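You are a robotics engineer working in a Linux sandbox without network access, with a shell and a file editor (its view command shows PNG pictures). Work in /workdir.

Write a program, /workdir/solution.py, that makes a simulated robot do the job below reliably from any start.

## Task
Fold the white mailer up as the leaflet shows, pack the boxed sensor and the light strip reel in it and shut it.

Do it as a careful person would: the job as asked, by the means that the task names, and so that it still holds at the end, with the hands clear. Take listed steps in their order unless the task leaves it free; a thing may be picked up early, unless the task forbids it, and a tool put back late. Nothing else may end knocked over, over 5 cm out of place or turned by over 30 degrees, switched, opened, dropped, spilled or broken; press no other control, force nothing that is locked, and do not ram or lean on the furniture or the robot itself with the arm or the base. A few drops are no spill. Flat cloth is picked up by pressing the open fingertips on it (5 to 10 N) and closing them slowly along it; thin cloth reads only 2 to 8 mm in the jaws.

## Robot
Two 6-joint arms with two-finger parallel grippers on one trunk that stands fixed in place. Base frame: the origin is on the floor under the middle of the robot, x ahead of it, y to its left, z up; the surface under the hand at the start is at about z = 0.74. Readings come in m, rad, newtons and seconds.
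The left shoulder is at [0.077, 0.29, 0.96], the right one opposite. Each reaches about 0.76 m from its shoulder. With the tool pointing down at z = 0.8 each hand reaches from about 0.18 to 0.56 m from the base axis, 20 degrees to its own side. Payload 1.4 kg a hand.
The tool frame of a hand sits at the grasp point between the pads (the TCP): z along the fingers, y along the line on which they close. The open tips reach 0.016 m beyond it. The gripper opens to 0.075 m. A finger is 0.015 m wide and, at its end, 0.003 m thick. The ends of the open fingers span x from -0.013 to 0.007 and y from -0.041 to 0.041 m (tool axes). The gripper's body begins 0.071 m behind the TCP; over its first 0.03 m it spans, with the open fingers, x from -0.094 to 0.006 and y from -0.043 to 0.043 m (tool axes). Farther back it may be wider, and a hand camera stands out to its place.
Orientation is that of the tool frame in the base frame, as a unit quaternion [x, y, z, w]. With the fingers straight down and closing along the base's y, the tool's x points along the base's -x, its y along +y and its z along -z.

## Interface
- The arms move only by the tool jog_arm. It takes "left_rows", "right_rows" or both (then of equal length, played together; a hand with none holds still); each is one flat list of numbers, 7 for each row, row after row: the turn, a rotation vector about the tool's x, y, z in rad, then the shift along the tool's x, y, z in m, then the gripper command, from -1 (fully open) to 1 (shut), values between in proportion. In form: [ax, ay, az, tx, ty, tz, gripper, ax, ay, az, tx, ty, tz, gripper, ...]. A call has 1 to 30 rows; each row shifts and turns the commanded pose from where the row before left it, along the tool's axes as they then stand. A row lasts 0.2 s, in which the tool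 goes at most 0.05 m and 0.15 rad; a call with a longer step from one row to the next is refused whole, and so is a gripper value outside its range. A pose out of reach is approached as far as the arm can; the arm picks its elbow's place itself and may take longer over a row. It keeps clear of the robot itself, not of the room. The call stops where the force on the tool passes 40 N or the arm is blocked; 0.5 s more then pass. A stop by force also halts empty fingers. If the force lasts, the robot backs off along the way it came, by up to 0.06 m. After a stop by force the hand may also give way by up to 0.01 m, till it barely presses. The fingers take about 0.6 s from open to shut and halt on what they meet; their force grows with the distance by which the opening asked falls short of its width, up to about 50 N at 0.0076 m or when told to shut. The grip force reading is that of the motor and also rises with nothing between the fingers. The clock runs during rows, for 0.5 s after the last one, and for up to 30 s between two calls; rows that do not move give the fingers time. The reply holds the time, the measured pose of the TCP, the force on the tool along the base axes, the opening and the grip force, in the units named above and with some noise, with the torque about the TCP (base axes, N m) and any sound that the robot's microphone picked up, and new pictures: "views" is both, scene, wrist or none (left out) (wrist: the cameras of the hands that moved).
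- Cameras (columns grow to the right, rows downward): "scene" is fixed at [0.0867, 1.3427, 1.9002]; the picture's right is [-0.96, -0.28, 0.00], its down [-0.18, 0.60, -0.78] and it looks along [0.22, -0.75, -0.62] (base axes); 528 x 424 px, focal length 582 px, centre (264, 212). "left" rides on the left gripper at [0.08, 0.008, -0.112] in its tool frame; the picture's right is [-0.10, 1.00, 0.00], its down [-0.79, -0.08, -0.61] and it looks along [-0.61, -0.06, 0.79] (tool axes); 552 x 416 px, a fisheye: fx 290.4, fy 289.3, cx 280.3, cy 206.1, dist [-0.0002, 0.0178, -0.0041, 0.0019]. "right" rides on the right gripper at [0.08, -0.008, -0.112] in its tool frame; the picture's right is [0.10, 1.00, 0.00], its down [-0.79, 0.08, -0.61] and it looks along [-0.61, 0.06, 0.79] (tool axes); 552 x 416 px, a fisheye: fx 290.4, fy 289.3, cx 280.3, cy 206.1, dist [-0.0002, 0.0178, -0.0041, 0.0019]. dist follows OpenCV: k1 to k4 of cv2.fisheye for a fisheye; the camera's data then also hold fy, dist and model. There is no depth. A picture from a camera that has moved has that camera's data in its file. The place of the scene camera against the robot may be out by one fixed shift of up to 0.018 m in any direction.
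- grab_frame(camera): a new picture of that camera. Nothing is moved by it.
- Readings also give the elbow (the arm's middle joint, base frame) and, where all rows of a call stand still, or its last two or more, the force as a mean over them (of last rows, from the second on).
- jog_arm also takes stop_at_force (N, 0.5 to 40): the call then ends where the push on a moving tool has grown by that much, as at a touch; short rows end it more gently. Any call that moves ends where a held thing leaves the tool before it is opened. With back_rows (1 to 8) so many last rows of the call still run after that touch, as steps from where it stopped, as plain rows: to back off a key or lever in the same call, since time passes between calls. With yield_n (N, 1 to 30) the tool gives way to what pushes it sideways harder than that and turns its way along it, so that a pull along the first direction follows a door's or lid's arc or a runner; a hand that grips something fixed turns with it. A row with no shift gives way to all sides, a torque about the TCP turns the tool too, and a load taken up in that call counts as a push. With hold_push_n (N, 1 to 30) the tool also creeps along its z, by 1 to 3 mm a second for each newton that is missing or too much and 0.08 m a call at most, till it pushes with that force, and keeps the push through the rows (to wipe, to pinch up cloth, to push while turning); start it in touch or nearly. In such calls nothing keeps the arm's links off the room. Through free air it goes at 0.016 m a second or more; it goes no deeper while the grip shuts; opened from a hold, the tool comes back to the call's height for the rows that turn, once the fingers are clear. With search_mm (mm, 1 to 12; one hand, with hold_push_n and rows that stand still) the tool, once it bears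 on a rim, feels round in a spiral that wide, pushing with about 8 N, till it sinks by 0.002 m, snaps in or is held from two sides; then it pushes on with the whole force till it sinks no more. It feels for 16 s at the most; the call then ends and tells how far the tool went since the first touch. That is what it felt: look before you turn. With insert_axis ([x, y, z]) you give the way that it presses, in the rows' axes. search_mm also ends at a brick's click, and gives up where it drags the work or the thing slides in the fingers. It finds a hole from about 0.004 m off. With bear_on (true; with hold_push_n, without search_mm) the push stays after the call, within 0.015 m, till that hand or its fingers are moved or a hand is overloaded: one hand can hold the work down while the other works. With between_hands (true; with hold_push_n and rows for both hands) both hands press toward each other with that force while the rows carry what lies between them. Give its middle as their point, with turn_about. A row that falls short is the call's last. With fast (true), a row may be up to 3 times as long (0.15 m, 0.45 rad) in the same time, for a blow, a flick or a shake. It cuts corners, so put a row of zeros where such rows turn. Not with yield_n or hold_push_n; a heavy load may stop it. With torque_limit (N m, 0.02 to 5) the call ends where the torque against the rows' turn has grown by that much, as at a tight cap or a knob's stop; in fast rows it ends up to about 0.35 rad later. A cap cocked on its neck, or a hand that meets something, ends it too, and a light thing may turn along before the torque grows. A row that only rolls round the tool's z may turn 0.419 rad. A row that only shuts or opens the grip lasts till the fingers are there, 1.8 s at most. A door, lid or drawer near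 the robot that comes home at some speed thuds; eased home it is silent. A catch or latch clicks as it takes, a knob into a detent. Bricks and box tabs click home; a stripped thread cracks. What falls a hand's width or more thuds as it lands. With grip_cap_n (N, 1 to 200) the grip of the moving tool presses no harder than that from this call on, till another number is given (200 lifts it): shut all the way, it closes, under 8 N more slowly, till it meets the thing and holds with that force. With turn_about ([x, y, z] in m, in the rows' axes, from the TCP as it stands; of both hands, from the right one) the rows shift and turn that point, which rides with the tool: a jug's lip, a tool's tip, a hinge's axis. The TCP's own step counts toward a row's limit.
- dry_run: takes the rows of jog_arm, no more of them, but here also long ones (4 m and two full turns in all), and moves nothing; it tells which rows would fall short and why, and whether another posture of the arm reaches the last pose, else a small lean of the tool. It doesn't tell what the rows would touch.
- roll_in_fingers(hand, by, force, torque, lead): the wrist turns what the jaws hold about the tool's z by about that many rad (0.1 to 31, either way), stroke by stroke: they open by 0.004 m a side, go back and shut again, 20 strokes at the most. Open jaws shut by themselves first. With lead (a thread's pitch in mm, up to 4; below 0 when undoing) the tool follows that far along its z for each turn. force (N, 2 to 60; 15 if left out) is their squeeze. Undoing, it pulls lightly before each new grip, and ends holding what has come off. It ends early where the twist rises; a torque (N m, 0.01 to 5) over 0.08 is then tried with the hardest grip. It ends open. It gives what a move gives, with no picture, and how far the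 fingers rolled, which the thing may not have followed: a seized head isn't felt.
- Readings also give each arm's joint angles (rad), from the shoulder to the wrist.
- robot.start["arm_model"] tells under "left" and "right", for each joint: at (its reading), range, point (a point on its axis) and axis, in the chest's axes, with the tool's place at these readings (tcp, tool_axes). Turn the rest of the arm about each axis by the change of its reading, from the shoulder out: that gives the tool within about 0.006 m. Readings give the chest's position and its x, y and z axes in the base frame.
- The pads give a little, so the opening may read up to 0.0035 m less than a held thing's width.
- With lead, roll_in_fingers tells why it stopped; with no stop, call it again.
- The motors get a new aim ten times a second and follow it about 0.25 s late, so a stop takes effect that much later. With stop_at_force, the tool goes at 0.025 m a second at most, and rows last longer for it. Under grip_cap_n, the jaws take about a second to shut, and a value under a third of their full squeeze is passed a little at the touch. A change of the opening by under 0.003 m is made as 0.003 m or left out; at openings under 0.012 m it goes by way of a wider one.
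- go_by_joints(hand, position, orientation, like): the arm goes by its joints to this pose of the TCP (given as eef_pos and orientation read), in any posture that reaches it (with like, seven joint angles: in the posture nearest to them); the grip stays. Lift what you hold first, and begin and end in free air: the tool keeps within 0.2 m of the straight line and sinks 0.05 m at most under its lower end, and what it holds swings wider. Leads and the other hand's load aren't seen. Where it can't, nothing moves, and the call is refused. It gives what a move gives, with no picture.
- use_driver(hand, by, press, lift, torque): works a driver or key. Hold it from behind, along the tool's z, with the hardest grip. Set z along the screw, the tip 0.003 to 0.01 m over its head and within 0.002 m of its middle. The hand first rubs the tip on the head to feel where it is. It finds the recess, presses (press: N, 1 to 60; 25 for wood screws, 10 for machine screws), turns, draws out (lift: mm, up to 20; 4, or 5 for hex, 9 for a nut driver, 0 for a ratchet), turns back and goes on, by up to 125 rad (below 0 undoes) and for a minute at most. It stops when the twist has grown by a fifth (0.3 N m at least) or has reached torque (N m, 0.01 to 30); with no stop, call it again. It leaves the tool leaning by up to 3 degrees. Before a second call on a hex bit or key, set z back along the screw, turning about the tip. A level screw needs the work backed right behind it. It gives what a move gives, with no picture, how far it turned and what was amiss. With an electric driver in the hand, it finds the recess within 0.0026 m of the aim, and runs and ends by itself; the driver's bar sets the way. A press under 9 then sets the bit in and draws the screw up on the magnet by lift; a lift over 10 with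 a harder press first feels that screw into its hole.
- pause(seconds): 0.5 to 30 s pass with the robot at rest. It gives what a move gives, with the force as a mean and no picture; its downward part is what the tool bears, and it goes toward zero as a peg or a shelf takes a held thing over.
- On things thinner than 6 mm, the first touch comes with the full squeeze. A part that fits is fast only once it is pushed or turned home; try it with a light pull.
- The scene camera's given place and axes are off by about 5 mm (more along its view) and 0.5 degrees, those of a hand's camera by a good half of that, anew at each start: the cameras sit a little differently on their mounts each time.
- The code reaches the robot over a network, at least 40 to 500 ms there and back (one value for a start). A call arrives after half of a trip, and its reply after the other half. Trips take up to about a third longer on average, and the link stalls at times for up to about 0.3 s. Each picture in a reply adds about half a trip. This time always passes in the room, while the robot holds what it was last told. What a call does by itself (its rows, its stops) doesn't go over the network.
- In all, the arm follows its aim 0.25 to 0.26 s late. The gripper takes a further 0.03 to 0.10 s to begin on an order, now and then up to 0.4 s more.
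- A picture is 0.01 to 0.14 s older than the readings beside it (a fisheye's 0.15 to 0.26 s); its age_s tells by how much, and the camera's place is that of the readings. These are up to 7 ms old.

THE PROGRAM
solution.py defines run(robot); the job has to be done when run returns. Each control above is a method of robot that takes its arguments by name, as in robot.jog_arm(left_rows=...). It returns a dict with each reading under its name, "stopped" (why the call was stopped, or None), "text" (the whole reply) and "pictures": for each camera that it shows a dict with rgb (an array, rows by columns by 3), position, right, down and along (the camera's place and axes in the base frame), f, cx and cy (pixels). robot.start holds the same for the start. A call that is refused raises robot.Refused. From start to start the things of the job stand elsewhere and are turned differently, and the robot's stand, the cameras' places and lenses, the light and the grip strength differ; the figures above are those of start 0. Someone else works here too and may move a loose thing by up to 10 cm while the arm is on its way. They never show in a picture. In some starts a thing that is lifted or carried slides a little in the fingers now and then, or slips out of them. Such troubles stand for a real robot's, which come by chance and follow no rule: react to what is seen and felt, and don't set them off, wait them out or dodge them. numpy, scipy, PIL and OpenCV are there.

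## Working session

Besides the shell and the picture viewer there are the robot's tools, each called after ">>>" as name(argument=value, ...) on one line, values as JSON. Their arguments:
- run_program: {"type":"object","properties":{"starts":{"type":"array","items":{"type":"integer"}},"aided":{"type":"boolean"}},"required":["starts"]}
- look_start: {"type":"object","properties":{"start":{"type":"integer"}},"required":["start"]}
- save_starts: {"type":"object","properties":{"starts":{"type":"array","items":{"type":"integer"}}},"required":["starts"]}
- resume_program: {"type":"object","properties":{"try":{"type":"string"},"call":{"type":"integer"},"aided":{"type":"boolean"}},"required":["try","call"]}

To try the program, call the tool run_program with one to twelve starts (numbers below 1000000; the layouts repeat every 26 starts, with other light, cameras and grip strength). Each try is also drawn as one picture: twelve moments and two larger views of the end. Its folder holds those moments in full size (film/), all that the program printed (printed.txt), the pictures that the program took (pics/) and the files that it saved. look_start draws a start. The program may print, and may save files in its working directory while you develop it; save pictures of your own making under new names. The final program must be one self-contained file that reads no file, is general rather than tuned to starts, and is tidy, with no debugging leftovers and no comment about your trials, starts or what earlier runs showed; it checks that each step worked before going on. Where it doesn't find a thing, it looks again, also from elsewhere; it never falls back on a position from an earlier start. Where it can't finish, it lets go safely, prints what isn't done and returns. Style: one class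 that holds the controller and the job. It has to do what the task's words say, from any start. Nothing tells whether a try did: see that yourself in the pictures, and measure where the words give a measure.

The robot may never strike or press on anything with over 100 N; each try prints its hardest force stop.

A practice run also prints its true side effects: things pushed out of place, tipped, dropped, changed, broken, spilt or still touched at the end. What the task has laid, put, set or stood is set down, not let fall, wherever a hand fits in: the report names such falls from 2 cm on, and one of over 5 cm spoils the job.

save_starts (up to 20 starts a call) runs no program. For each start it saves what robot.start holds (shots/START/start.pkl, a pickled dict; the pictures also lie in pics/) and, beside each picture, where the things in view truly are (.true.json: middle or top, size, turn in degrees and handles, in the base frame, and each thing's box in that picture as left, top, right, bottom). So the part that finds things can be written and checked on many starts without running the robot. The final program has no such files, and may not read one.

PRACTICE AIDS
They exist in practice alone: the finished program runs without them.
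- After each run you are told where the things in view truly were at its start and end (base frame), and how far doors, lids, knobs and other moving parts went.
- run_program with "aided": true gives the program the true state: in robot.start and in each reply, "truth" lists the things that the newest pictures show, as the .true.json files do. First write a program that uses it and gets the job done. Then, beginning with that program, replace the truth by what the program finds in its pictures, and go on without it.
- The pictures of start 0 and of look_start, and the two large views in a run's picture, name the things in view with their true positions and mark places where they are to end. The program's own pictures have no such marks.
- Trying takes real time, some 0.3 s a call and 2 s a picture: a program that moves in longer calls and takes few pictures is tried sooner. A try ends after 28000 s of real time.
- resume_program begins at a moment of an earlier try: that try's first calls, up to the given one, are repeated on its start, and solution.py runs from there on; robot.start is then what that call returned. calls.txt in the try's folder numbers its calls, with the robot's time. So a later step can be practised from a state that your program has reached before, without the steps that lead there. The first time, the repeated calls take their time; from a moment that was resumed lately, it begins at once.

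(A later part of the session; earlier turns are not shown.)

View /tmp/m.png

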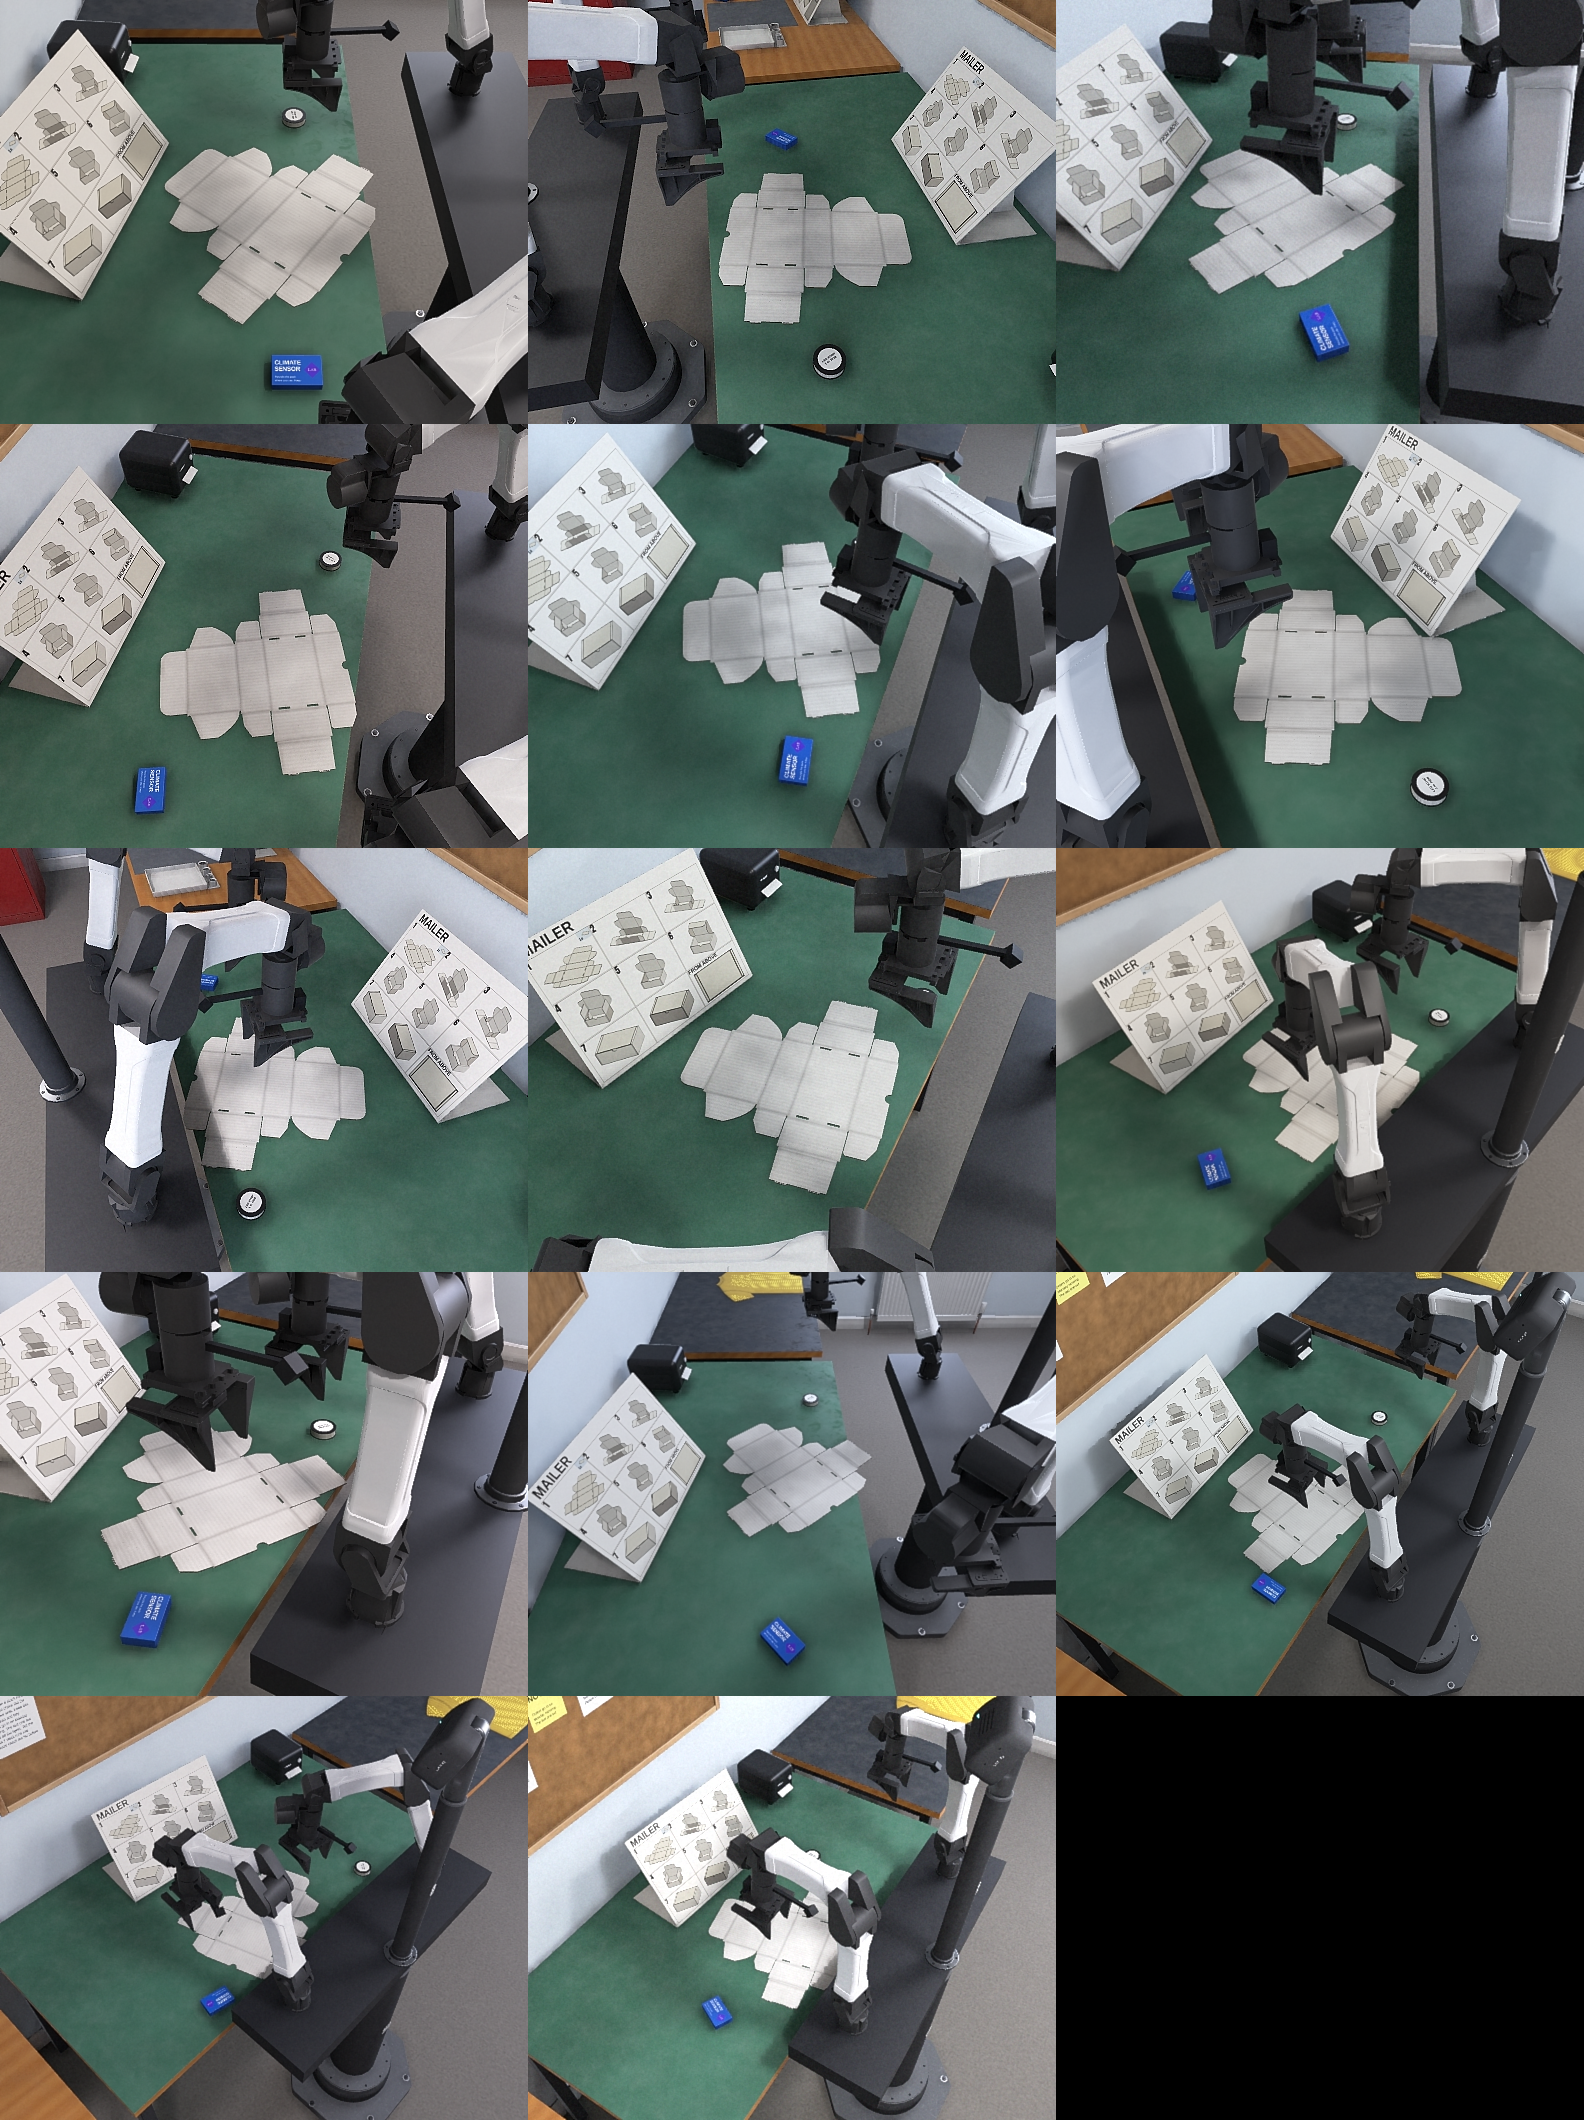

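```bash
cd /workdir; python3 - <<'E'
import pickle, numpy as np, json, collections
P=collections.defaultdict(list)
for s in range(26):
  T={}
  for c in ['scene','left','right']:
    for t in json.load(open('shots/%d/pics/000_%s.true.json'%(s,c)))['things']: T[t['name']]=t
  m=T['white mailer']; c=np.array(m['centre']); 
  a=np.radians(m['yaw']+90)
  R=np.array([[np.cos(a),-np.sin(a),0],[np.sin(a),np.cos(a),0],[0,0,1]])
  for n,t in T.items():
    if 'pivot' in t:
      P[n].append(np.concatenate([(np.array(t['centre'])-c)@R,(np.array(t['pivot'])-c)@R,np.array(t['axis'])@R,t['shut_open'],[t['now']]]+[(np.array(h)-c)@R for h in t.get('handles',[])]))
    elif 'top' in t: P[n].append(np.concatenate([(np.array(t['top'])-c)@R,t['size']]))
np.set_printoptions(precision=4,suppress=True,linewidth=200)
for n in sorted(P):
    print(n,len(P[n])); print('   ',np.mean(P[n],0)); print('   sd',np.std(P[n],0).max())
E
```

```text
white mailer back wall 23
    [ 0.0882  0.0001  0.      0.0566  0.      0.     -0.0005 -1.0001  0.     90.      0.      0.    ]
   sd 0.005402274067550949
white mailer front wall 23
    [-0.0876 -0.0001  0.     -0.0563 -0.0001  0.      0.0005  1.0001  0.     90.      0.      0.    ]
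   sd 0.005402274067550949
white mailer inside 26
    [ 0.0041 -0.      0.002   0.142   0.086 ]
   sd 0.00036838249696984494
white mailer left back ear 16
    [ 0.0867  0.1149  0.      0.0889  0.0898  0.      1.0002 -0.0014  0.     90.      0.      0.      0.0831  0.1343  0.    ]
   sd 0.005136524413753842
white mailer left front ear 20
    [-0.0866  0.115   0.     -0.0888  0.0899  0.      0.9995 -0.0007  0.     90.      0.      0.     -0.0829  0.1343  0.    ]
   sd 0.005459218579049676
white mailer left inner wall 17
    [-0.0001  0.194   0.      0.0001  0.1631  0.      0.9995 -0.0005  0.     90.      0.      0.      0.      0.2173  0.    ]
   sd 0.005922313038148708
white mailer left lid wing 7
    [ 0.1748  0.1055  0.      0.173   0.0822  0.      1.0001  0.0007  0.     90.      0.      0.      0.1861  0.1282  0.    ]
   sd 0.006646929474958546
white mailer left outer wall 22
    [-0.      0.125   0.     -0.      0.0932  0.      0.9996 -0.0008  0.     90.      0.      0.    ]
   sd 0.005311273423841541
white mailer left wall top 19
    [-0.      0.1599  0.     -0.0002  0.1562  0.      0.9996 -0.0003  0.     90.      0.      0.    ]
   sd 0.00572716468863514
white mailer lid 9
    [ 0.1747  0.0004  0.      0.1198  0.0003  0.      0.0011 -1.0006  0.     90.      0.      0.    ]
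   sd 0.0035632026577870944
white mailer right back ear 20
    [ 0.0868 -0.1148  0.      0.0889 -0.0899  0.     -1.0004  0.0005  0.     90.      0.      0.      0.0829 -0.1344  0.    ]
   sd 0.004412366035478479
white mailer right front ear 21
    [-0.0866 -0.115   0.     -0.0886 -0.0898  0.     -1.      0.0007  0.     90.      0.      0.     -0.0827 -0.1343  0.    ]
   sd 0.005617374817193813
white mailer right inner wall 21
    [-0.0001 -0.1941  0.      0.0001 -0.163   0.     -1.0001  0.0008  0.     90.      0.      0.      0.     -0.2175  0.    ]
   sd 0.005512855900160958
white mailer right lid wing 13
    [ 0.1749 -0.1049  0.      0.1732 -0.0818  0.     -1.0006 -0.0003  0.     90.      0.      0.      0.1865 -0.1277  0.    ]
   sd 0.00460896289401533
white mailer right outer wall 22
    [ 0.0001 -0.125   0.      0.0001 -0.0933  0.     -1.      0.0006  0.     90.      0.      0.    ]
   sd 0.005503404454122364
white mailer right wall top 23
    [ 0.     -0.1598  0.      0.0002 -0.1563  0.     -0.9999  0.0005  0.     90.      0.      0.    ]
   sd 0.005400359310781547
white mailer tuck flap 7
    [ 0.2572  0.0006  0.      0.2295  0.0004  0.      0.0014 -1.0012  0.     90.      0.      0.      0.2774  0.0007  0.    ]
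   sd 0.003175935073818948
```

```bash
mkdir -p /workdir/dev; cd /workdir; cat > dev/base0.py <<'E'
import numpy as np, pickle
from scipy.spatial.transform import Rotation as Rot, Slerp
np.set_printoptions(precision=4, suppress=True, linewidth=200)
class B:
    def __init__(s, robot):
        s.r=robot; s.last=robot.start; s.g={'left':-1,'right':-1}; s.log=[]
    def pose(s,h):
        return np.array(s.last[h+'_eef_pos']), Rot.from_quat(s.last[h+'_orientation'])
    def rows(s,p0,R0,p1,R1,g,step=0.04,ast=0.13):
        n=int(max(1,np.ceil(np.linalg.norm(p1-p0)/step),np.ceil((R0.inv()*R1).magnitude()/ast)))
        sl=Slerp([0,1],Rot.concatenate([R0,R1])); out=[]; p,R=p0,R0
        for i in range(1,n+1):
            q=p0+(p1-p0)*i/n; Q=sl(i/n)
            out+=list((R.inv()*Q).as_rotvec())+list(R.inv().apply(q-p))+[g]; p,R=q,Q
        return [float(x) for x in out]
    def jog(s,**k):
        s.last=s.r.jog_arm(**k); return s.last
    def go(s,h,p,R,**k):
        p0,R0=s.pose(h)
        rows=s.rows(p0,R0,np.array(p,float),R,s.g[h])
        while rows:
            s.jog(**{h+'_rows':rows[:210]},**k); rows=rows[210:]
        p1,R1=s.pose(h)
        print(h,'err',p1-p,(R1*R.inv()).as_rotvec(),s.last['stopped'],s.last[h+'_force'],'t',s.last['t'])
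def frame(z,x):
    z=np.array(z,float);z/=np.linalg.norm(z);x=np.array(x,float);x-=z*(x@z);x/=np.linalg.norm(x)
    return Rot.from_matrix(np.c_[x,np.cross(z,x),z])
E
cat dev/base0.py > solution.py; cat >> solution.py <<'E'
def run(robot):
    b=B(robot)
    print(robot.start.keys())
    print([t['name'] for t in robot.start.get('truth',[])])
    D=frame([0,0,-1],[-1,0,0])
    b.go('left',[0.5,0.1,0.95],D,views='both')
    print(b.last['text'])
    for i in range(3):
        b.jog(left_rows=[0,0,0,0,0,0,-1]); print(b.pose('left')[0])
    b.go('left',[0.6,0.05,0.95],frame([0.3,0,-1],[-1,0,0]),views='wrist')
    b.go('left',[0.66,0.05,0.9],frame([0.5,0,-1],[-1,0,0]),views='wrist')
    b.go('left',[0.66,0.05,1.0],frame([0.5,0,-1],[-1,0,0]),views='wrist')
    b.g['left']=1
    b.go('left',[0.5,0.05,0.95],frame([-0.5,0,-1],[-1,0,0]),views='both')
    b.go('left',[0.4,0.05,0.85],frame([-0.5,0,-1],[-1,0,0]),views='both')
E
```

```text
(no output)
```

>>> run_program(starts=[13], aided=true)

```text
start 13: the program ran to its end; ended at 14 s after 9 calls; force stops 0; side effects: none; picture: runs/004_start13/film.png
truly, at the start (base frame, m): white mailer middle [0.484, -0.093, 0.741], turned -102.0 degrees; boxed sensor middle [0.55, 0.281, 0.749], turned 129.0 degrees; white mailer inside top [0.488, -0.094, 0.743], turned -102.0 degrees; light strip reel middle [0.523, -0.411, 0.748], turned 25.0 degrees; white mailer right front ear middle [0.376, -0.187, 0.741], turned to -0.0 degrees (shut 90.0, open 0.0); white mailer front wall middle [0.398, -0.075, 0.741], turned to 0.0 degrees (shut 90.0, open 0.0); white mailer right outer wall middle [0.458, -0.215, 0.741], turned to -0.0 degrees (shut 90.0, open 0.0); white mailer right wall top middle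 [0.451, -0.249, 0.741], turned to 0.0 degrees (shut 90.0, open 0.0); white mailer right inner wall middle [0.444, -0.283, 0.741], turned to 0.0 degrees (shut 90.0, open 0.0); white mailer left front ear middle [0.423, 0.038, 0.741], turned to -0.0 degrees (shut 90.0, open 0.0); white mailer right back ear middle [0.545, -0.223, 0.741], turned to 0.0 degrees (shut 90.0, open 0.0); white mailer back wall middle [0.57, -0.111, 0.741], turned to -0.0 degrees (shut 90.0, open 0.0); white mailer left outer wall middle [0.51, 0.029, 0.741], turned to -0.0 degrees (shut 90.0, open 0.0); white mailer left wall top middle [0.517, 0.064, 0.741], turned to 0.0 degrees (shut 90.0, open 0.0); white mailer left back ear middle [0.593, 0.002, 0.741], turned to 0.0 degrees (shut 90.0, open 0.0); white mailer right lid wing middle [0.633, -0.232, 0.741], turned to 0.0 degrees (shut 90.0, open 0.0)
truly, at the end (base frame, m): white mailer middle [0.484, -0.093, 0.741], turned -102.0 degrees; boxed sensor middle [0.55, 0.281, 0.749], turned 129.0 degrees; white mailer inside top [0.488, -0.094, 0.743], turned -102.0 degrees; light strip reel middle [0.523, -0.411, 0.748], turned 25.0 degrees; white mailer left inner wall middle [0.525, 0.097, 0.741], turned to 0.0 degrees (shut 90.0, open 0.0); white mailer left wall top middle [0.517, 0.064, 0.741], turned to 0.0 degrees (shut 90.0, open 0.0); white mailer left front ear middle [0.423, 0.038, 0.741], turned to -0.0 degrees (shut 90.0, open 0.0); white mailer left outer wall middle [0.51, 0.029, 0.741], turned to -0.0 degrees (shut 90.0, open 0.0); white mailer right front ear middle [0.376, -0.187, 0.741], turned to -0.0 degrees (shut 90.0, open 0.0); white mailer front wall middle [0.398, -0.075, 0.741], turned to 0.0 degrees (shut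 90.0, open 0.0); white mailer left back ear middle [0.593, 0.002, 0.741], turned to 0.0 degrees (shut 90.0, open 0.0); white mailer right outer wall middle [0.458, -0.215, 0.741], turned to -0.0 degrees (shut 90.0, open 0.0); white mailer right wall top middle [0.451, -0.249, 0.741], turned to 0.0 degrees (shut 90.0, open 0.0); white mailer right inner wall middle [0.444, -0.283, 0.741], turned to 0.0 degrees (shut 90.0, open 0.0); white mailer left lid wing middle [0.677, -0.026, 0.741], turned to 0.0 degrees (shut 90.0, open 0.0); white mailer back wall middle [0.57, -0.111, 0.741], turned to -0.0 degrees (shut 90.0, open 0.0)
truly, parts that move: white mailer right front ear turns from 90 (shut) to 0 (open) degrees: -0 at the start, -0 to -0 on the way, -0 at the end; white mailer front wall turns from 90 (shut) to 0 (open) degrees: 0 at the start, 0 to 0 on the way, 0 at the end; white mailer right outer wall turns from 90 (shut) to 0 (open) degrees: -0 at the start, -0 to -0 on the way, -0 at the end; white mailer right wall top turns from 90 (shut) to 0 (open) degrees: 0 at the start, 0 to 0 on the way, 0 at the end; white mailer right inner wall turns from 90 (shut) to 0 (open) degrees: 0 at the start, 0 to 0 on the way, 0 at the end; white mailer left front ear turns from 90 (shut) to 0 (open) degrees: -0 at the start, -0 to -0 on the way, -0 at the end; white mailer right back ear turns from 90 (shut) to 0 (open) degrees: 0 at the start, 0 to 0 on the way, 0 at the end; white mailer back wall turns from 90 (shut) to 0 (open) degrees: -0 at the start, -0 to -0 on the way, -0 at the end
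dict_keys(['stopped', 'text', 't', 'left_eef_pos', 'left_orientation', 'left_force', 'left_wrist_torque', 'left_finger_gap', 'left_finger_force', 'left_joint angles', 'left_elbow', 'right_eef_pos', 'right_orientation', 'right_force', 'right_wrist_torque', 'right_finger_gap', 'right_finger_force', 'right_joint angles', 'right_elbow', 'chest position', 'chest axes', 'truth', 'pictures', 'arm_model'])
['white mailer', 'boxed sensor', 'white mailer inside', 'light strip reel', 'white mailer right front ear', 'white mailer front wall', 'white mailer right outer wall', 'white mailer right wall top', 'white mailer right inner wall', 'white mailer left front ear', 'white mailer right back ear', 'white mailer back wall', 'white mailer left outer wall', 'white mailer left wall top', 'white mailer left back ear', 'white mailer right lid wing']
left err [-0.0363  0.0619  0.0073] [-0.02  -0.046 -0.012] None [-1.2, 0.1, 0.3] t 2.5
t: 2.5
left_eef_pos: [0.4637, 0.1619, 0.9573]
left_orientation: [0.006, 1.0, -0.01, 0.023]
left_force: [-1.2, 0.1, 0.3]
left_wrist_torque: [-0.03, -0.03, -0.06]
left_finger_gap: 0.0751
left_finger_force: 0.1
left_joint angles: [0.298, 0.808, 0.0, 0.777, 1.508, 1.566, 0.286]
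left_elbow: [0.2621, 0.238, 1.142]
left hand out of reach, approached as far as the arm can: row 9 (row 9: joint 4 at its end (1 is at the shoulder); short by 0.035 m and 0.0 rad)
right_eef_pos: [0.2917, -0.1602, 0.9755]
right_orientation: [-0.002, 1.0, 0.004, -0.003]
right_force: [-0.3, -0.2, -0.1]
right_wrist_torque: [0.01, -0.02, -0.04]
right_finger_gap: 0.0751
right_finger_force: 0.1
right_joint angles: [0.464, 0.141, 0.0, 1.693, 1.307, 1.56, 0.461]
right_elbow: [0.111, -0.2738, 1.221]
left joints allow a turn about the tool's z of: [2.443, -1.745]
chest position: [-0.0001, 0.0, 0.9599]
chest axes: [[1.0, -0.0001, 0.0], [0.0001, 1.0, 0.0], [0.0, 0.0, 1.0]]
[0.4613 0.1621 0.9574]
[0.4612 0.1621 0.9573]
[0.4612 0.162  0.9572]
left err [-0.1352  0.109  -0.0001] [-0.0136  0.2675 -0.004 ] None [-5.1, 2.0, -2.3] t 7.4
left err [-0.181   0.0981  0.0509] [-0.0143  0.3936 -0.0096] None [-2.6, 1.7, -1.1] t 8.8
left err [-0.1781  0.0973 -0.0495] [-0.0176  0.3836 -0.0042] None [-1.6, 0.5, -0.3] t 10.1
left err [-0.0174  0.0963  0.0005] [-0.0173 -0.5457  0.0062] None [-2.7, 1.6, -0.9] t 12.0
left err [0.0785 0.0885 0.0966] [-0.0187 -0.5377  0.0002] None [-0.2, -0.4, 1.7] t 13.7
```

```bash
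cd /workdir; ls -R runs/004_start13; cat runs/004_start13/calls.txt | cut -c1-400
```

```text
runs/004_start13:
calls.txt
film
film.png
pics
printed.txt
solution.py

runs/004_start13/film:
00_0s.png
01_0s.png
02_3s.png
03_3s.png
04_9s.png
05_9s.png
06_12s.png
07_12s.png
08_14s.png
09_14s.png
10_14s.png
11_14s.png

runs/004_start13/pics:
000_left.json
000_left.png
000_right.json
000_right.png
000_scene.json
000_scene.png
001_left.json
001_left.png
001_scene.json
001_scene.png
005_left.json
005_left.png
006_left.json
006_left.png
008_left.json
008_left.png
009_left.json
009_left.png
009_scene.json
009_scene.png
010_left.json
010_left.png
010_scene.json
010_scene.png
1 2.5 s jog_arm
2 4.0 s jog_arm
3 5.2 s jog_arm
4 6.2 s jog_arm
5 7.4 s jog_arm
6 8.8 s jog_arm
7 10.1 s jog_arm
8 12.0 s jog_arm
9 13.7 s jog_arm
```

View /workdir/runs/004_start13/film.png

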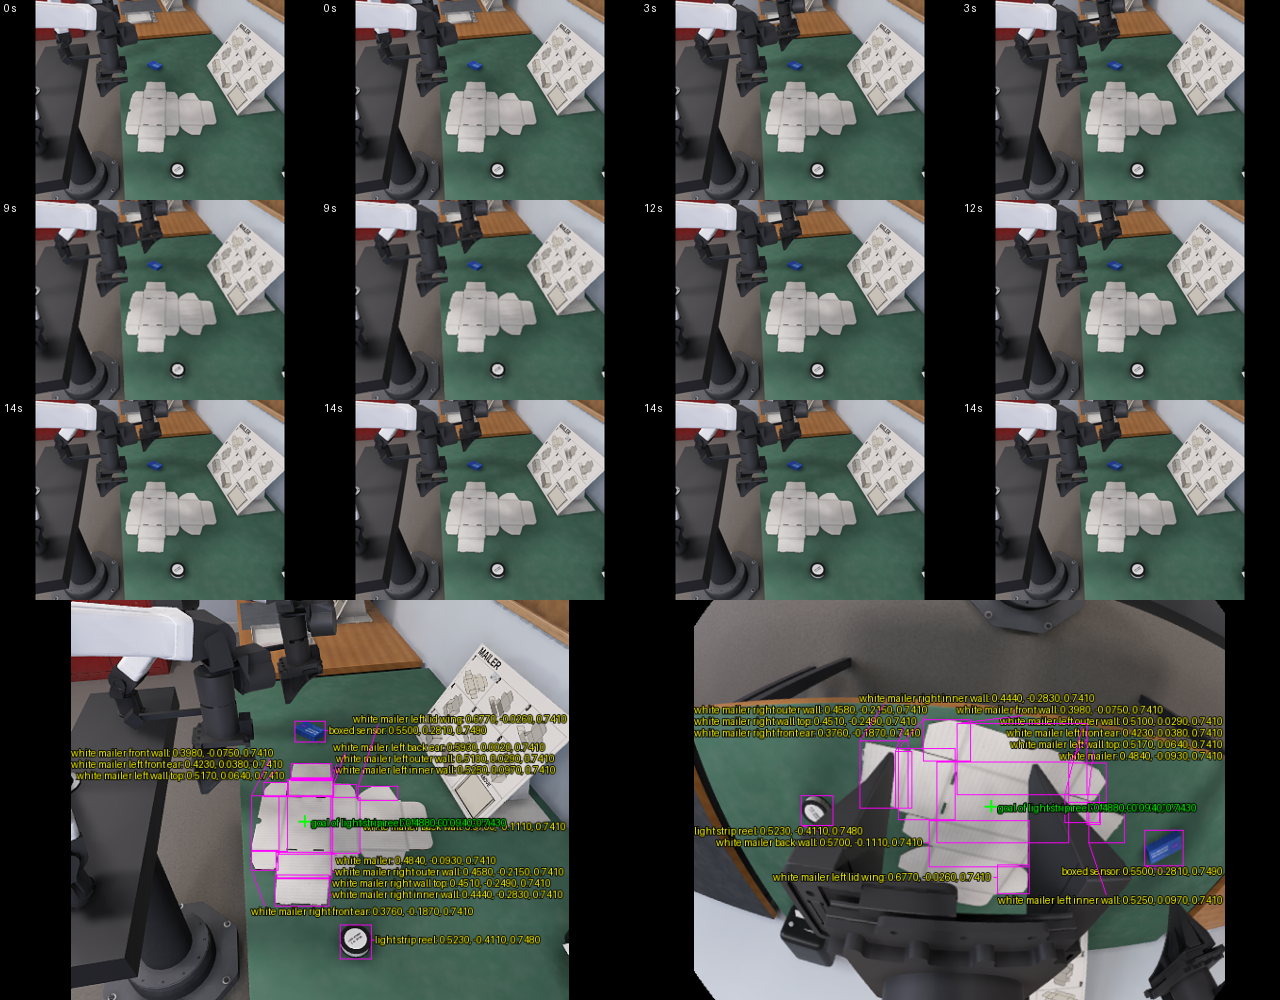

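```bash
cd /workdir; cat > dev/kin0.py <<'E'
import numpy as np, pickle
from scipy.spatial.transform import Rotation as Rot
np.set_printoptions(precision=4, suppress=True, linewidth=200)
def zero_model(m):
    idx=[0,1,3,4,5,6]
    at=np.array(m['at'])[idx]; P=np.array(m['point'])[idx]; A=np.array(m['axis'])[idx]; A/=np.linalg.norm(A,axis=1)[:,None]
    ref=np.array([0,0,np.pi/2,np.pi/2,np.pi/2,0])
    R=np.eye(3); t=np.zeros(3); PP=[];AA=[]
    for i in range(6):
        PP.append(R@P[i]+t); AA.append(R@A[i])
        Q=Rot.from_rotvec(A[i]*(ref[i]-at[i])).as_matrix()
        t=R@(P[i]-Q@P[i])+t; R=R@Q
    return np.array(PP),np.array(AA),R@np.array(m['tcp'])+t,R@np.array(m['tool_axes']).T
if __name__=='__main__':
  for s in [0,1,13,20]:
    d=pickle.load(open(f'shots/{s}/start.pkl','rb'))
    print(s,d['chest position'],d['chest axes'])
    for h in ['left','right']:
        P,A,t,R=zero_model(d['arm_model'][h])
        print(np.c_[P,A]);print(t);print(R); print(d['arm_model'][h]['range'])
E
python3 dev/kin0.py | head -60; python3 - <<'E'
import pickle
for s in range(26):
    d=pickle.load(open(f'/workdir/shots/{s}/start.pkl','rb'))
    print(s,d['chest position'],d['left_eef_pos'],d['right_eef_pos'],d['pictures']['scene']['position'],d['pictures']['scene']['f'],d['pictures']['left']['f'],d['pictures']['right']['f'])
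E
```

```text
0 [-0.0002, 0.0, 0.96] [[1.0, -0.0004, 0.0], [0.0004, 1.0, 0.0], [0.0, 0.0, 1.0]]
[[ 0.06    0.3    -0.0409  0.      0.     -1.    ]
 [ 0.08    0.3     0.      0.      1.      0.    ]
 [ 0.08    0.3     0.2639  0.      1.     -0.    ]
 [ 0.325   0.3     0.3241  0.      1.     -0.    ]
 [ 0.3645  0.3     0.25    1.     -0.      0.0002]
 [ 0.325   0.3     0.2148 -0.0002  0.      1.    ]]
[0.281  0.3    0.0837]
[[-1.     -0.0001  0.0002]
 [-0.0001  1.     -0.    ]
 [-0.0002  0.     -1.    ]]
[[-2.58309, 3.01942], [-1.53589, 2.05949], [0.0, 0.0], [0.03491, 3.05433], [-1.53589, 1.53589], [0.03491, 3.10669], [-2.05949, 2.05949]]
[[ 0.06   -0.3    -0.0409  0.      0.      1.    ]
 [ 0.08   -0.3     0.      0.0001  1.      0.    ]
 [ 0.08   -0.3     0.264   0.0001  1.     -0.    ]
 [ 0.325  -0.3     0.324   0.0001  1.     -0.    ]
 [ 0.3645 -0.3     0.25   -1.      0.0001  0.    ]
 [ 0.325  -0.3     0.2146  0.0001 -0.0001 -1.    ]]
[ 0.281  -0.3     0.0837]
[[-1.      0.0001  0.0001]
 [ 0.      1.     -0.0001]
 [ 0.     -0.0001 -1.    ]]
[[-2.58309, 3.01942], [-1.53589, 2.05949], [0.0, 0.0], [0.03491, 3.05433], [-1.53589, 1.53589], [0.03491, 3.10669], [-2.05949, 2.05949]]
1 [-0.0001, -0.0, 0.96] [[1.0, -0.0004, 0.0], [0.0004, 1.0, 0.0], [0.0, 0.0, 1.0]]
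[[ 0.06    0.3    -0.0409  0.      0.     -1.    ]
 [ 0.08    0.2999  0.      0.      1.      0.    ]
 [ 0.08    0.3     0.264   0.      1.      0.    ]
 [ 0.325   0.2999  0.324   0.      1.      0.    ]
 [ 0.3645  0.3     0.2501  1.     -0.0001  0.0001]
 [ 0.325   0.3     0.2147 -0.0001 -0.0001  1.    ]]
[0.281  0.3    0.0837]
[[-1.      0.      0.0001]
 [ 0.0001  1.      0.0001]
 [-0.0001  0.0001 -1.    ]]
[[-2.58309, 3.01942], [-1.53589, 2.05949], [0.0, 0.0], [0.03491, 3.05433], [-1.53589, 1.53589], [0.03491, 3.10669], [-2.05949, 2.05949]]
[[ 0.06   -0.3    -0.0409  0.      0.      1.    ]
 [ 0.08   -0.2999 -0.     -0.0001  1.      0.    ]
 [ 0.08   -0.3     0.2641 -0.0001  1.      0.    ]
 [ 0.325  -0.3     0.324  -0.0001  1.      0.    ]
 [ 0.3645 -0.3     0.25   -1.     -0.0001  0.0001]
 [ 0.325  -0.2999  0.2147 -0.     -0.     -1.    ]]
[ 0.2809 -0.3     0.0837]
[[-1.     -0.     -0.    ]
 [-0.      1.     -0.    ]
 [ 0.0001 -0.     -1.    ]]
[[-2.58309, 3.01942], [-1.53589, 2.05949], [0.0, 0.0], [0.03491, 3.05433], [-1.53589, 1.53589], [0.03491, 3.10669], [-2.05949, 2.05949]]
13 [-0.0001, 0.0, 0.9599] [[1.0, -0.0004, 0.0], [0.0004, 1.0, 0.0], [0.0, 0.0, 1.0]]
[[ 0.06    0.3    -0.0409  0.      0.     -1.    ]
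 [ 0.08    0.3     0.      0.      1.      0.    ]
 [ 0.08    0.3     0.264   0.      1.      0.    ]
 [ 0.325   0.3     0.324   0.      1.     -0.    ]
 [ 0.3645  0.2999  0.25    1.     -0.     -0.    ]
 [ 0.325   0.3     0.2147 -0.     -0.      1.    ]]
[0.281  0.3    0.0837]
[[-1.     -0.      0.    ]
 [-0.      1.      0.    ]
 [ 0.0001  0.0001 -1.    ]]
[[-2.58309, 3.01942], [-1.53589, 2.05949], [0.0, 0.0], [0.03491, 3.05433], [-1.53589, 1.53589], [0.03491, 3.10669], [-2.05949, 2.05949]]
[[ 0.06   -0.3    -0.0409  0.      0.      1.    ]
 [ 0.08   -0.3     0.     -0.0001  1.      0.    ]
0 [-0.0002, 0.0, 0.96] [0.3066, 0.1348, 0.9518] [0.2775, -0.4412, 1.0034] [0.0867 1.3427 1.9002] 582.5 290.4 290.4
1 [-0.0001, -0.0, 0.96] [0.2249, 0.504, 0.9697] [0.2894, -0.415, 0.9739] [-0.1599 -0.5448  1.9092] 582.5 290.4 290.4
2 [0.0001, 0.0001, 0.96] [0.2139, 0.5127, 1.0075] [0.2673, -0.0604, 0.9934] [ 0.3554 -0.6587  1.3811] 462.7 290.4 290.4
3 [-0.0, -0.0, 0.9601] [0.3169, 0.0984, 0.9518] [0.3021, -0.1383, 1.0139] [ 0.1405 -1.0212  1.6236] 582.5 290.4 290.4
4 [-0.0, -0.0, 0.9598] [0.2946, 0.1614, 1.013] [0.3043, -0.1345, 1.0099] [ 0.304  -0.5541  1.5276] 413.0 290.4 290.4
5 [-0.0002, 0.0001, 0.9599] [0.2625, 0.4679, 0.9813] [0.3068, -0.1296, 0.9515] [ 0.3896 -0.6842  1.5379] 452.2 290.4 290.4
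6 [0.0001, 0.0001, 0.9599] [0.2782, 0.4418, 1.0141] [0.2948, -0.1561, 1.016] [0.3523 0.6331 1.6091] 431.3 290.4 290.4
7 [0.0001, 0.0, 0.9599] [0.3065, 0.5467, 0.9523] [0.2761, -0.4455, 1.0153] [0.4281 0.7299 1.63  ] 510.8 290.4 290.4
8 [0.0, 0.0, 0.9599] [0.2855, 0.1754, 1.0088] [0.2664, -0.063, 0.9794] [4.0000e-04 7.0920e-01 1.3673e+00] 491.1 290.4 290.4
9 [-0.0001, 0.0, 0.9599] [0.2799, 0.1821, 1.0073] [0.3107, -0.1163, 0.9527] [-0.003   0.753   1.4444] 556.7 290.4 290.4
10 [0.0, 0.0, 0.9601] [0.2715, 0.0342, 0.9532] [0.305, -0.2503, 1.0123] [ 0.3569 -0.8374  1.4928] 432.5 290.4 290.4
11 [0.0001, 0.0, 0.96] [0.3419, 0.2013, 0.9798] [0.3587, -0.1622, 0.951] [0.1662 0.7601 1.4364] 500.2 290.4 290.4
12 [-0.0, 0.0001, 0.96] [0.3315, 0.5193, 0.9542] [0.3588, -0.1623, 0.9522] [0.4828 0.6705 1.5977] 550.3 290.4 290.4
13 [-0.0001, 0.0, 0.9599] [0.2866, 0.4289, 0.9504] [0.2915, -0.1601, 0.9755] [ 0.4077 -0.7687  1.4534] 429.1 290.4 290.4
14 [-0.0001, -0.0, 0.9599] [0.3384, 0.2078, 0.9804] [0.3149, -0.107, 0.9738] [0.2573 0.7368 1.3812] 485.2 290.4 290.4
15 [0.0, 0.0001, 0.9599] [0.2294, 0.5027, 0.9886] [0.3196, -0.0923, 0.9518] [0.4116 0.6286 1.6596] 476.0 290.4 290.4
16 [-0.0, 0.0, 0.96] [0.2626, 0.0687, 0.9768] [0.3389, -0.1998, 0.9515] [0.2426 0.5143 1.5824] 462.8 290.4 290.4
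17 [-0.0, 0.0002, 0.9599] [0.289, 0.1699, 0.9993] [0.2517, -0.1001, 1.0058] [ 0.1429 -0.6355  1.4591] 538.2 290.4 290.4
18 [-0.0001, 0.0001, 0.9599] [0.3468, 0.1904, 0.9508] [0.3169, -0.0987, 0.9522] [ 0.1552 -0.6329  1.5271] 420.4 290.4 290.4
19 [-0.0001, -0.0, 0.96] [0.3677, 0.4582, 0.9509] [0.2887, -0.1686, 0.9955] [0.2011 0.4949 1.6703] 582.5 290.4 290.4
20 [-0.0, 0.0002, 0.96] [0.3076, 0.1336, 0.9509] [0.3005, -0.142, 1.0091] [-0.2324  0.7363  1.7751] 582.5 290.4 290.4
21 [0.0001, -0.0001, 0.9602] [0.2762, 0.2838, 1.0208] [0.2684, -0.0357, 0.9512] [-0.0055  0.74    1.4104] 541.4 290.4 290.4
22 [-0.0001, -0.0001, 0.9601] [0.2383, 0.4892, 1.0004] [0.3582, -0.4866, 0.9517] [0.5406 0.7973 1.5579] 387.7 290.4 290.4
23 [0.0001, 0.0001, 0.9599] [0.3319, 0.217, 0.9821] [0.2952, -0.4065, 0.9483] [-0.1364  0.976   2.191 ] 582.5 290.4 290.4
24 [-0.0, 0.0001, 0.96] [0.3651, 0.3292, 0.9515] [0.2696, -0.0188, 0.9748] [-0.3762  0.8952  2.1847] 582.5 290.4 290.4
25 [-0.0001, 0.0, 0.9601] [0.311, 0.2464, 1.0185] [0.2931, -0.4181, 0.98] [-0.1751  0.9784  2.1483] 582.5 290.4 290.4
```

```bash
cd /workdir; cat > dev/kin.py <<'E'
import numpy as np
from scipy.spatial.transform import Rotation as Rot, Slerp
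np.set_printoptions(precision=4, suppress=True, linewidth=200)
LIM=np.array([[-2.583,3.019],[-1.536,2.059],[0.035,3.054],[-1.536,1.536],[0.035,3.107],[-2.059,2.059]])
L1=0.264; L2=np.hypot(0.245,0.06); A2=np.arctan2(0.06,0.245)
def ik(h,p,R):
    """joints (6) and margin to limits; R 3x3"""
    sg=1 if h=='left' else -1
    W=p-0.1663*R[:,2]-0.044*R[:,0]-np.array([0.06,0.3*sg,0.96])
    az=np.arctan2(W[1],W[0]); c,s=np.cos(az),np.sin(az)
    Rz=np.array([[c,s,0],[-s,c,0],[0,0,1]]); Q=Rz@R; z=Q[:,2]
    side=np.arcsin(np.clip(z[1],-1,1))
    pitch=np.arctan2(-z[0],-z[2])
    r=np.hypot(W[0],W[1])-0.02+0.0741*np.sin(pitch); u=W[2]+0.0741*np.cos(pitch)
    d=np.hypot(r,u); cc=(d*d-L1*L1-L2*L2)/(2*L1*L2)
    e=np.arccos(np.clip(cc,-1,1))
    q1=np.arctan2(r,u)-np.arctan2(L2*np.sin(e),L1+L2*np.cos(e))
    q2=e+A2; q3=pitch+np.pi-q1-q2
    M=(Rot.from_rotvec([0,pitch,0])*Rot.from_rotvec([side,0,0])).as_matrix().T@Q
    roll=np.arctan2(-M[1,0],-M[0,0])
    q=np.array([-sg*az,q1,q2,q3,np.pi/2+sg*side,sg*roll])
    m=min((q-LIM[:,0]).min(),(LIM[:,1]-q).min(),e-0.1 if cc<1 else -0.1-(d-L1-L2)*10)
    return q,m
def fk(h,q):
    sg=1 if h=='left' else -1
    P=np.array([[0.06,0.3*sg,0.96],[0.08,0.3*sg,0.96],[0.08,0.3*sg,1.224],[0.325,0.3*sg,1.284],[0.325,0.3*sg,1.21],[0.325,0.3*sg,1.17]])
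    A=np.array([[0,0,-sg],[0,1,0],[0,1,0],[0,1,0],[sg,0,0],[0,0,sg]],float)
    ref=np.array([0,0,np.pi/2,np.pi/2,np.pi/2,0])
    R=np.eye(3); t=np.zeros(3); PP=[];AA=[]
    for i in range(6):
        PP.append(R@P[i]+t);AA.append(R@A[i])
        Q=Rot.from_rotvec(A[i]*(q[i]-ref[i])).as_matrix()
        t=R@(P[i]-Q@P[i])+t; R=R@Q
    return R@np.array([0.281,0.3*sg,1.0437])+t,R@np.diag([-1.,1,-1]),np.array(PP),np.array(AA)
def frame(z,x):
    z=np.array(z,float);z/=np.linalg.norm(z);x=np.array(x,float);x-=z*(x@z);x/=np.linalg.norm(x)
    return np.c_[x,np.cross(z,x),z]
E
python3 - <<'E'
import sys; sys.path.insert(0,'dev')
from kin import *
import pickle
for s in [0,1,5]:
  d=pickle.load(open(f'shots/{s}/start.pkl','rb'))
  for h in ['left','right']:
    q=np.array(d[h+'_joint angles'])[[0,1,3,4,5,6]]
    print(ik(h,np.array(d[h+'_eef_pos']),Rot.from_quat(d[h+'_orientation']).as_matrix()),q,fk(h,q)[0]-d[h+'_eef_pos'])
rng=np.random.default_rng(0)
for h in ['left','right']:
  for i in range(3):
    q=np.array([0.3,0.5,1.3,0.8,1.5,0])+rng.normal(size=6)*0.4
    p,R,_,_=fk(h,q); print(ik(h,p,R)[0]-q)
E
cat > dev/base0.py <<'E'
import pickle
class B:
    def __init__(s, robot):
        s.r=robot; s.last=robot.start; s.g={'left':-1,'right':-1}; s.log=[]
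    def pose(s,h):
        return np.array(s.last[h+'_eef_pos']), Rot.from_quat(s.last[h+'_orientation'])
    def rows(s,p0,R0,p1,R1,g,step=0.04,ast=0.13):
        n=int(max(1,np.ceil(np.linalg.norm(p1-p0)/step),np.ceil((R0.inv()*R1).magnitude()/ast)))
        sl=Slerp([0,1],Rot.concatenate([R0,R1])); out=[]; p,R=p0,R0
        for i in range(1,n+1):
            q=p0+(p1-p0)*i/n; Q=sl(i/n)
            out+=list((R.inv()*Q).as_rotvec())+list(R.inv().apply(q-p))+[g]; p,R=q,Q
        return [float(x) for x in out]
    def jog(s,**k):
        s.last=s.r.jog_arm(**k); return s.last
    def go(s,h,p,R,**k):
        p0,R0=s.pose(h); p=np.array(p,float); print('ik',ik(h,p,R)); R=Rot.from_matrix(R)
        rows=s.rows(p0,R0,p,R,s.g[h])
        while rows:
            s.jog(**{h+'_rows':rows[:210]},**k); rows=rows[210:]
        p1,R1=s.pose(h)
        print(h,'err',p1-p,(R1*R.inv()).as_rotvec(),s.last['stopped'],s.last[h+'_force'],'t',s.last['t'], [l for l in s.last['text'].split('\n') if 'reach' in l])
E
cat dev/kin.py dev/base0.py > solution.py; cat >> solution.py <<'E'
def run(robot):
    b=B(robot)
    D=frame([0,0,-1],[-1,0,0])
    b.go('right',[0.3,-0.4,0.95],D)
    b.go('left',[0.4,0.15,0.9],D)
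    for i in range(3):
        b.jog(left_rows=[0,0,0,0,0,0,-1]); print(b.pose('left')[0])
    for i in range(6):
        b.jog(left_rows=[0,0,0,0,0,0.002,-1]); print(b.pose('left')[0],b.last['left_force'])
    for i in range(6):
        b.jog(left_rows=[0,0,0,0,0,-0.002,-1]); print(b.pose('left')[0],b.last['left_force'])
    for i in range(6):
        b.jog(left_rows=[0,0,0,0,0.002,0,-1]); print(b.pose('left')[0],b.last['left_force'])
    for i in range(6):
        b.jog(left_rows=[0,0,0,0,-0.002,0,-1]); print(b.pose('left')[0],b.last['left_force'])
    b.go('left',[0.62,0.05,0.98],frame([1,-0.3,-0.9],[-1,0,-1]),views='wrist')
    b.go('left',[0.70,0.03,0.92],frame([1,-0.3,-0.8],[-1,0,-1]),views='both')
    b.go('left',[0.70,0.06,1.0],frame([1,-0.3,-0.6],[-1,0,-1]),views='both')
    b.g['left']=1
    b.go('left',[0.46,-0.03,0.9],frame([0.2,-0.2,-1],[-1,0.4,0]),views='both')
E
```

```text
(array([0.5216, 0.2355, 1.6711, 1.2273, 1.5775, 0.5096]), np.float64(0.30872681156168347)) [0.522 0.234 1.674 1.225 1.578 0.51 ] [-0.0002  0.0001 -0.0002]
(array([-0.4901,  0.1016,  1.6269,  1.4165,  1.5816, -0.4821]), np.float64(0.11948847047724209)) [-0.489  0.103  1.627  1.417  1.583 -0.482] [-0.      0.0001 -0.0002]
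(array([-0.7698,  0.0801,  1.7841,  1.2804,  1.5792, -0.7598]), np.float64(0.2555668955691537)) [-0.771  0.08   1.784  1.281  1.58  -0.761] [-0.0004  0.0003  0.0002]
(array([-0.3922,  0.1085,  1.7385,  1.3109,  1.5839, -0.3821]), np.float64(0.22509599176762363)) [-0.393  0.108  1.738  1.311  1.583 -0.382] [ 0.     -0.0001  0.0003]
(array([-0.5958,  0.0981,  1.7173,  1.3245,  1.5769, -0.5858]), np.float64(0.2115009848668974)) [-0.595  0.098  1.717  1.325  1.578 -0.585] [-0.     -0.0001  0.0002]
(array([0.5245, 0.2483, 1.6584, 1.2297, 1.5577, 0.5165]), np.float64(0.30632257319510003)) [0.525 0.248 1.658 1.229 1.559 0.518] [0.0003 0.0001 0.0002]
[ 0.     -0.0002 -0.0001  0.0003  0.      0.    ]
[-0.     -0.0005  0.0006 -0.0001 -0.     -0.    ]
[ 0.     -0.0005  0.0007 -0.0002  0.      0.    ]
[-0.      0.     -0.0004  0.0004  0.     -0.    ]
[-0.     -0.0004  0.0005 -0.0001  0.      0.    ]
[-0.     -0.0001 -0.0002  0.0003  0.     -0.    ]
```

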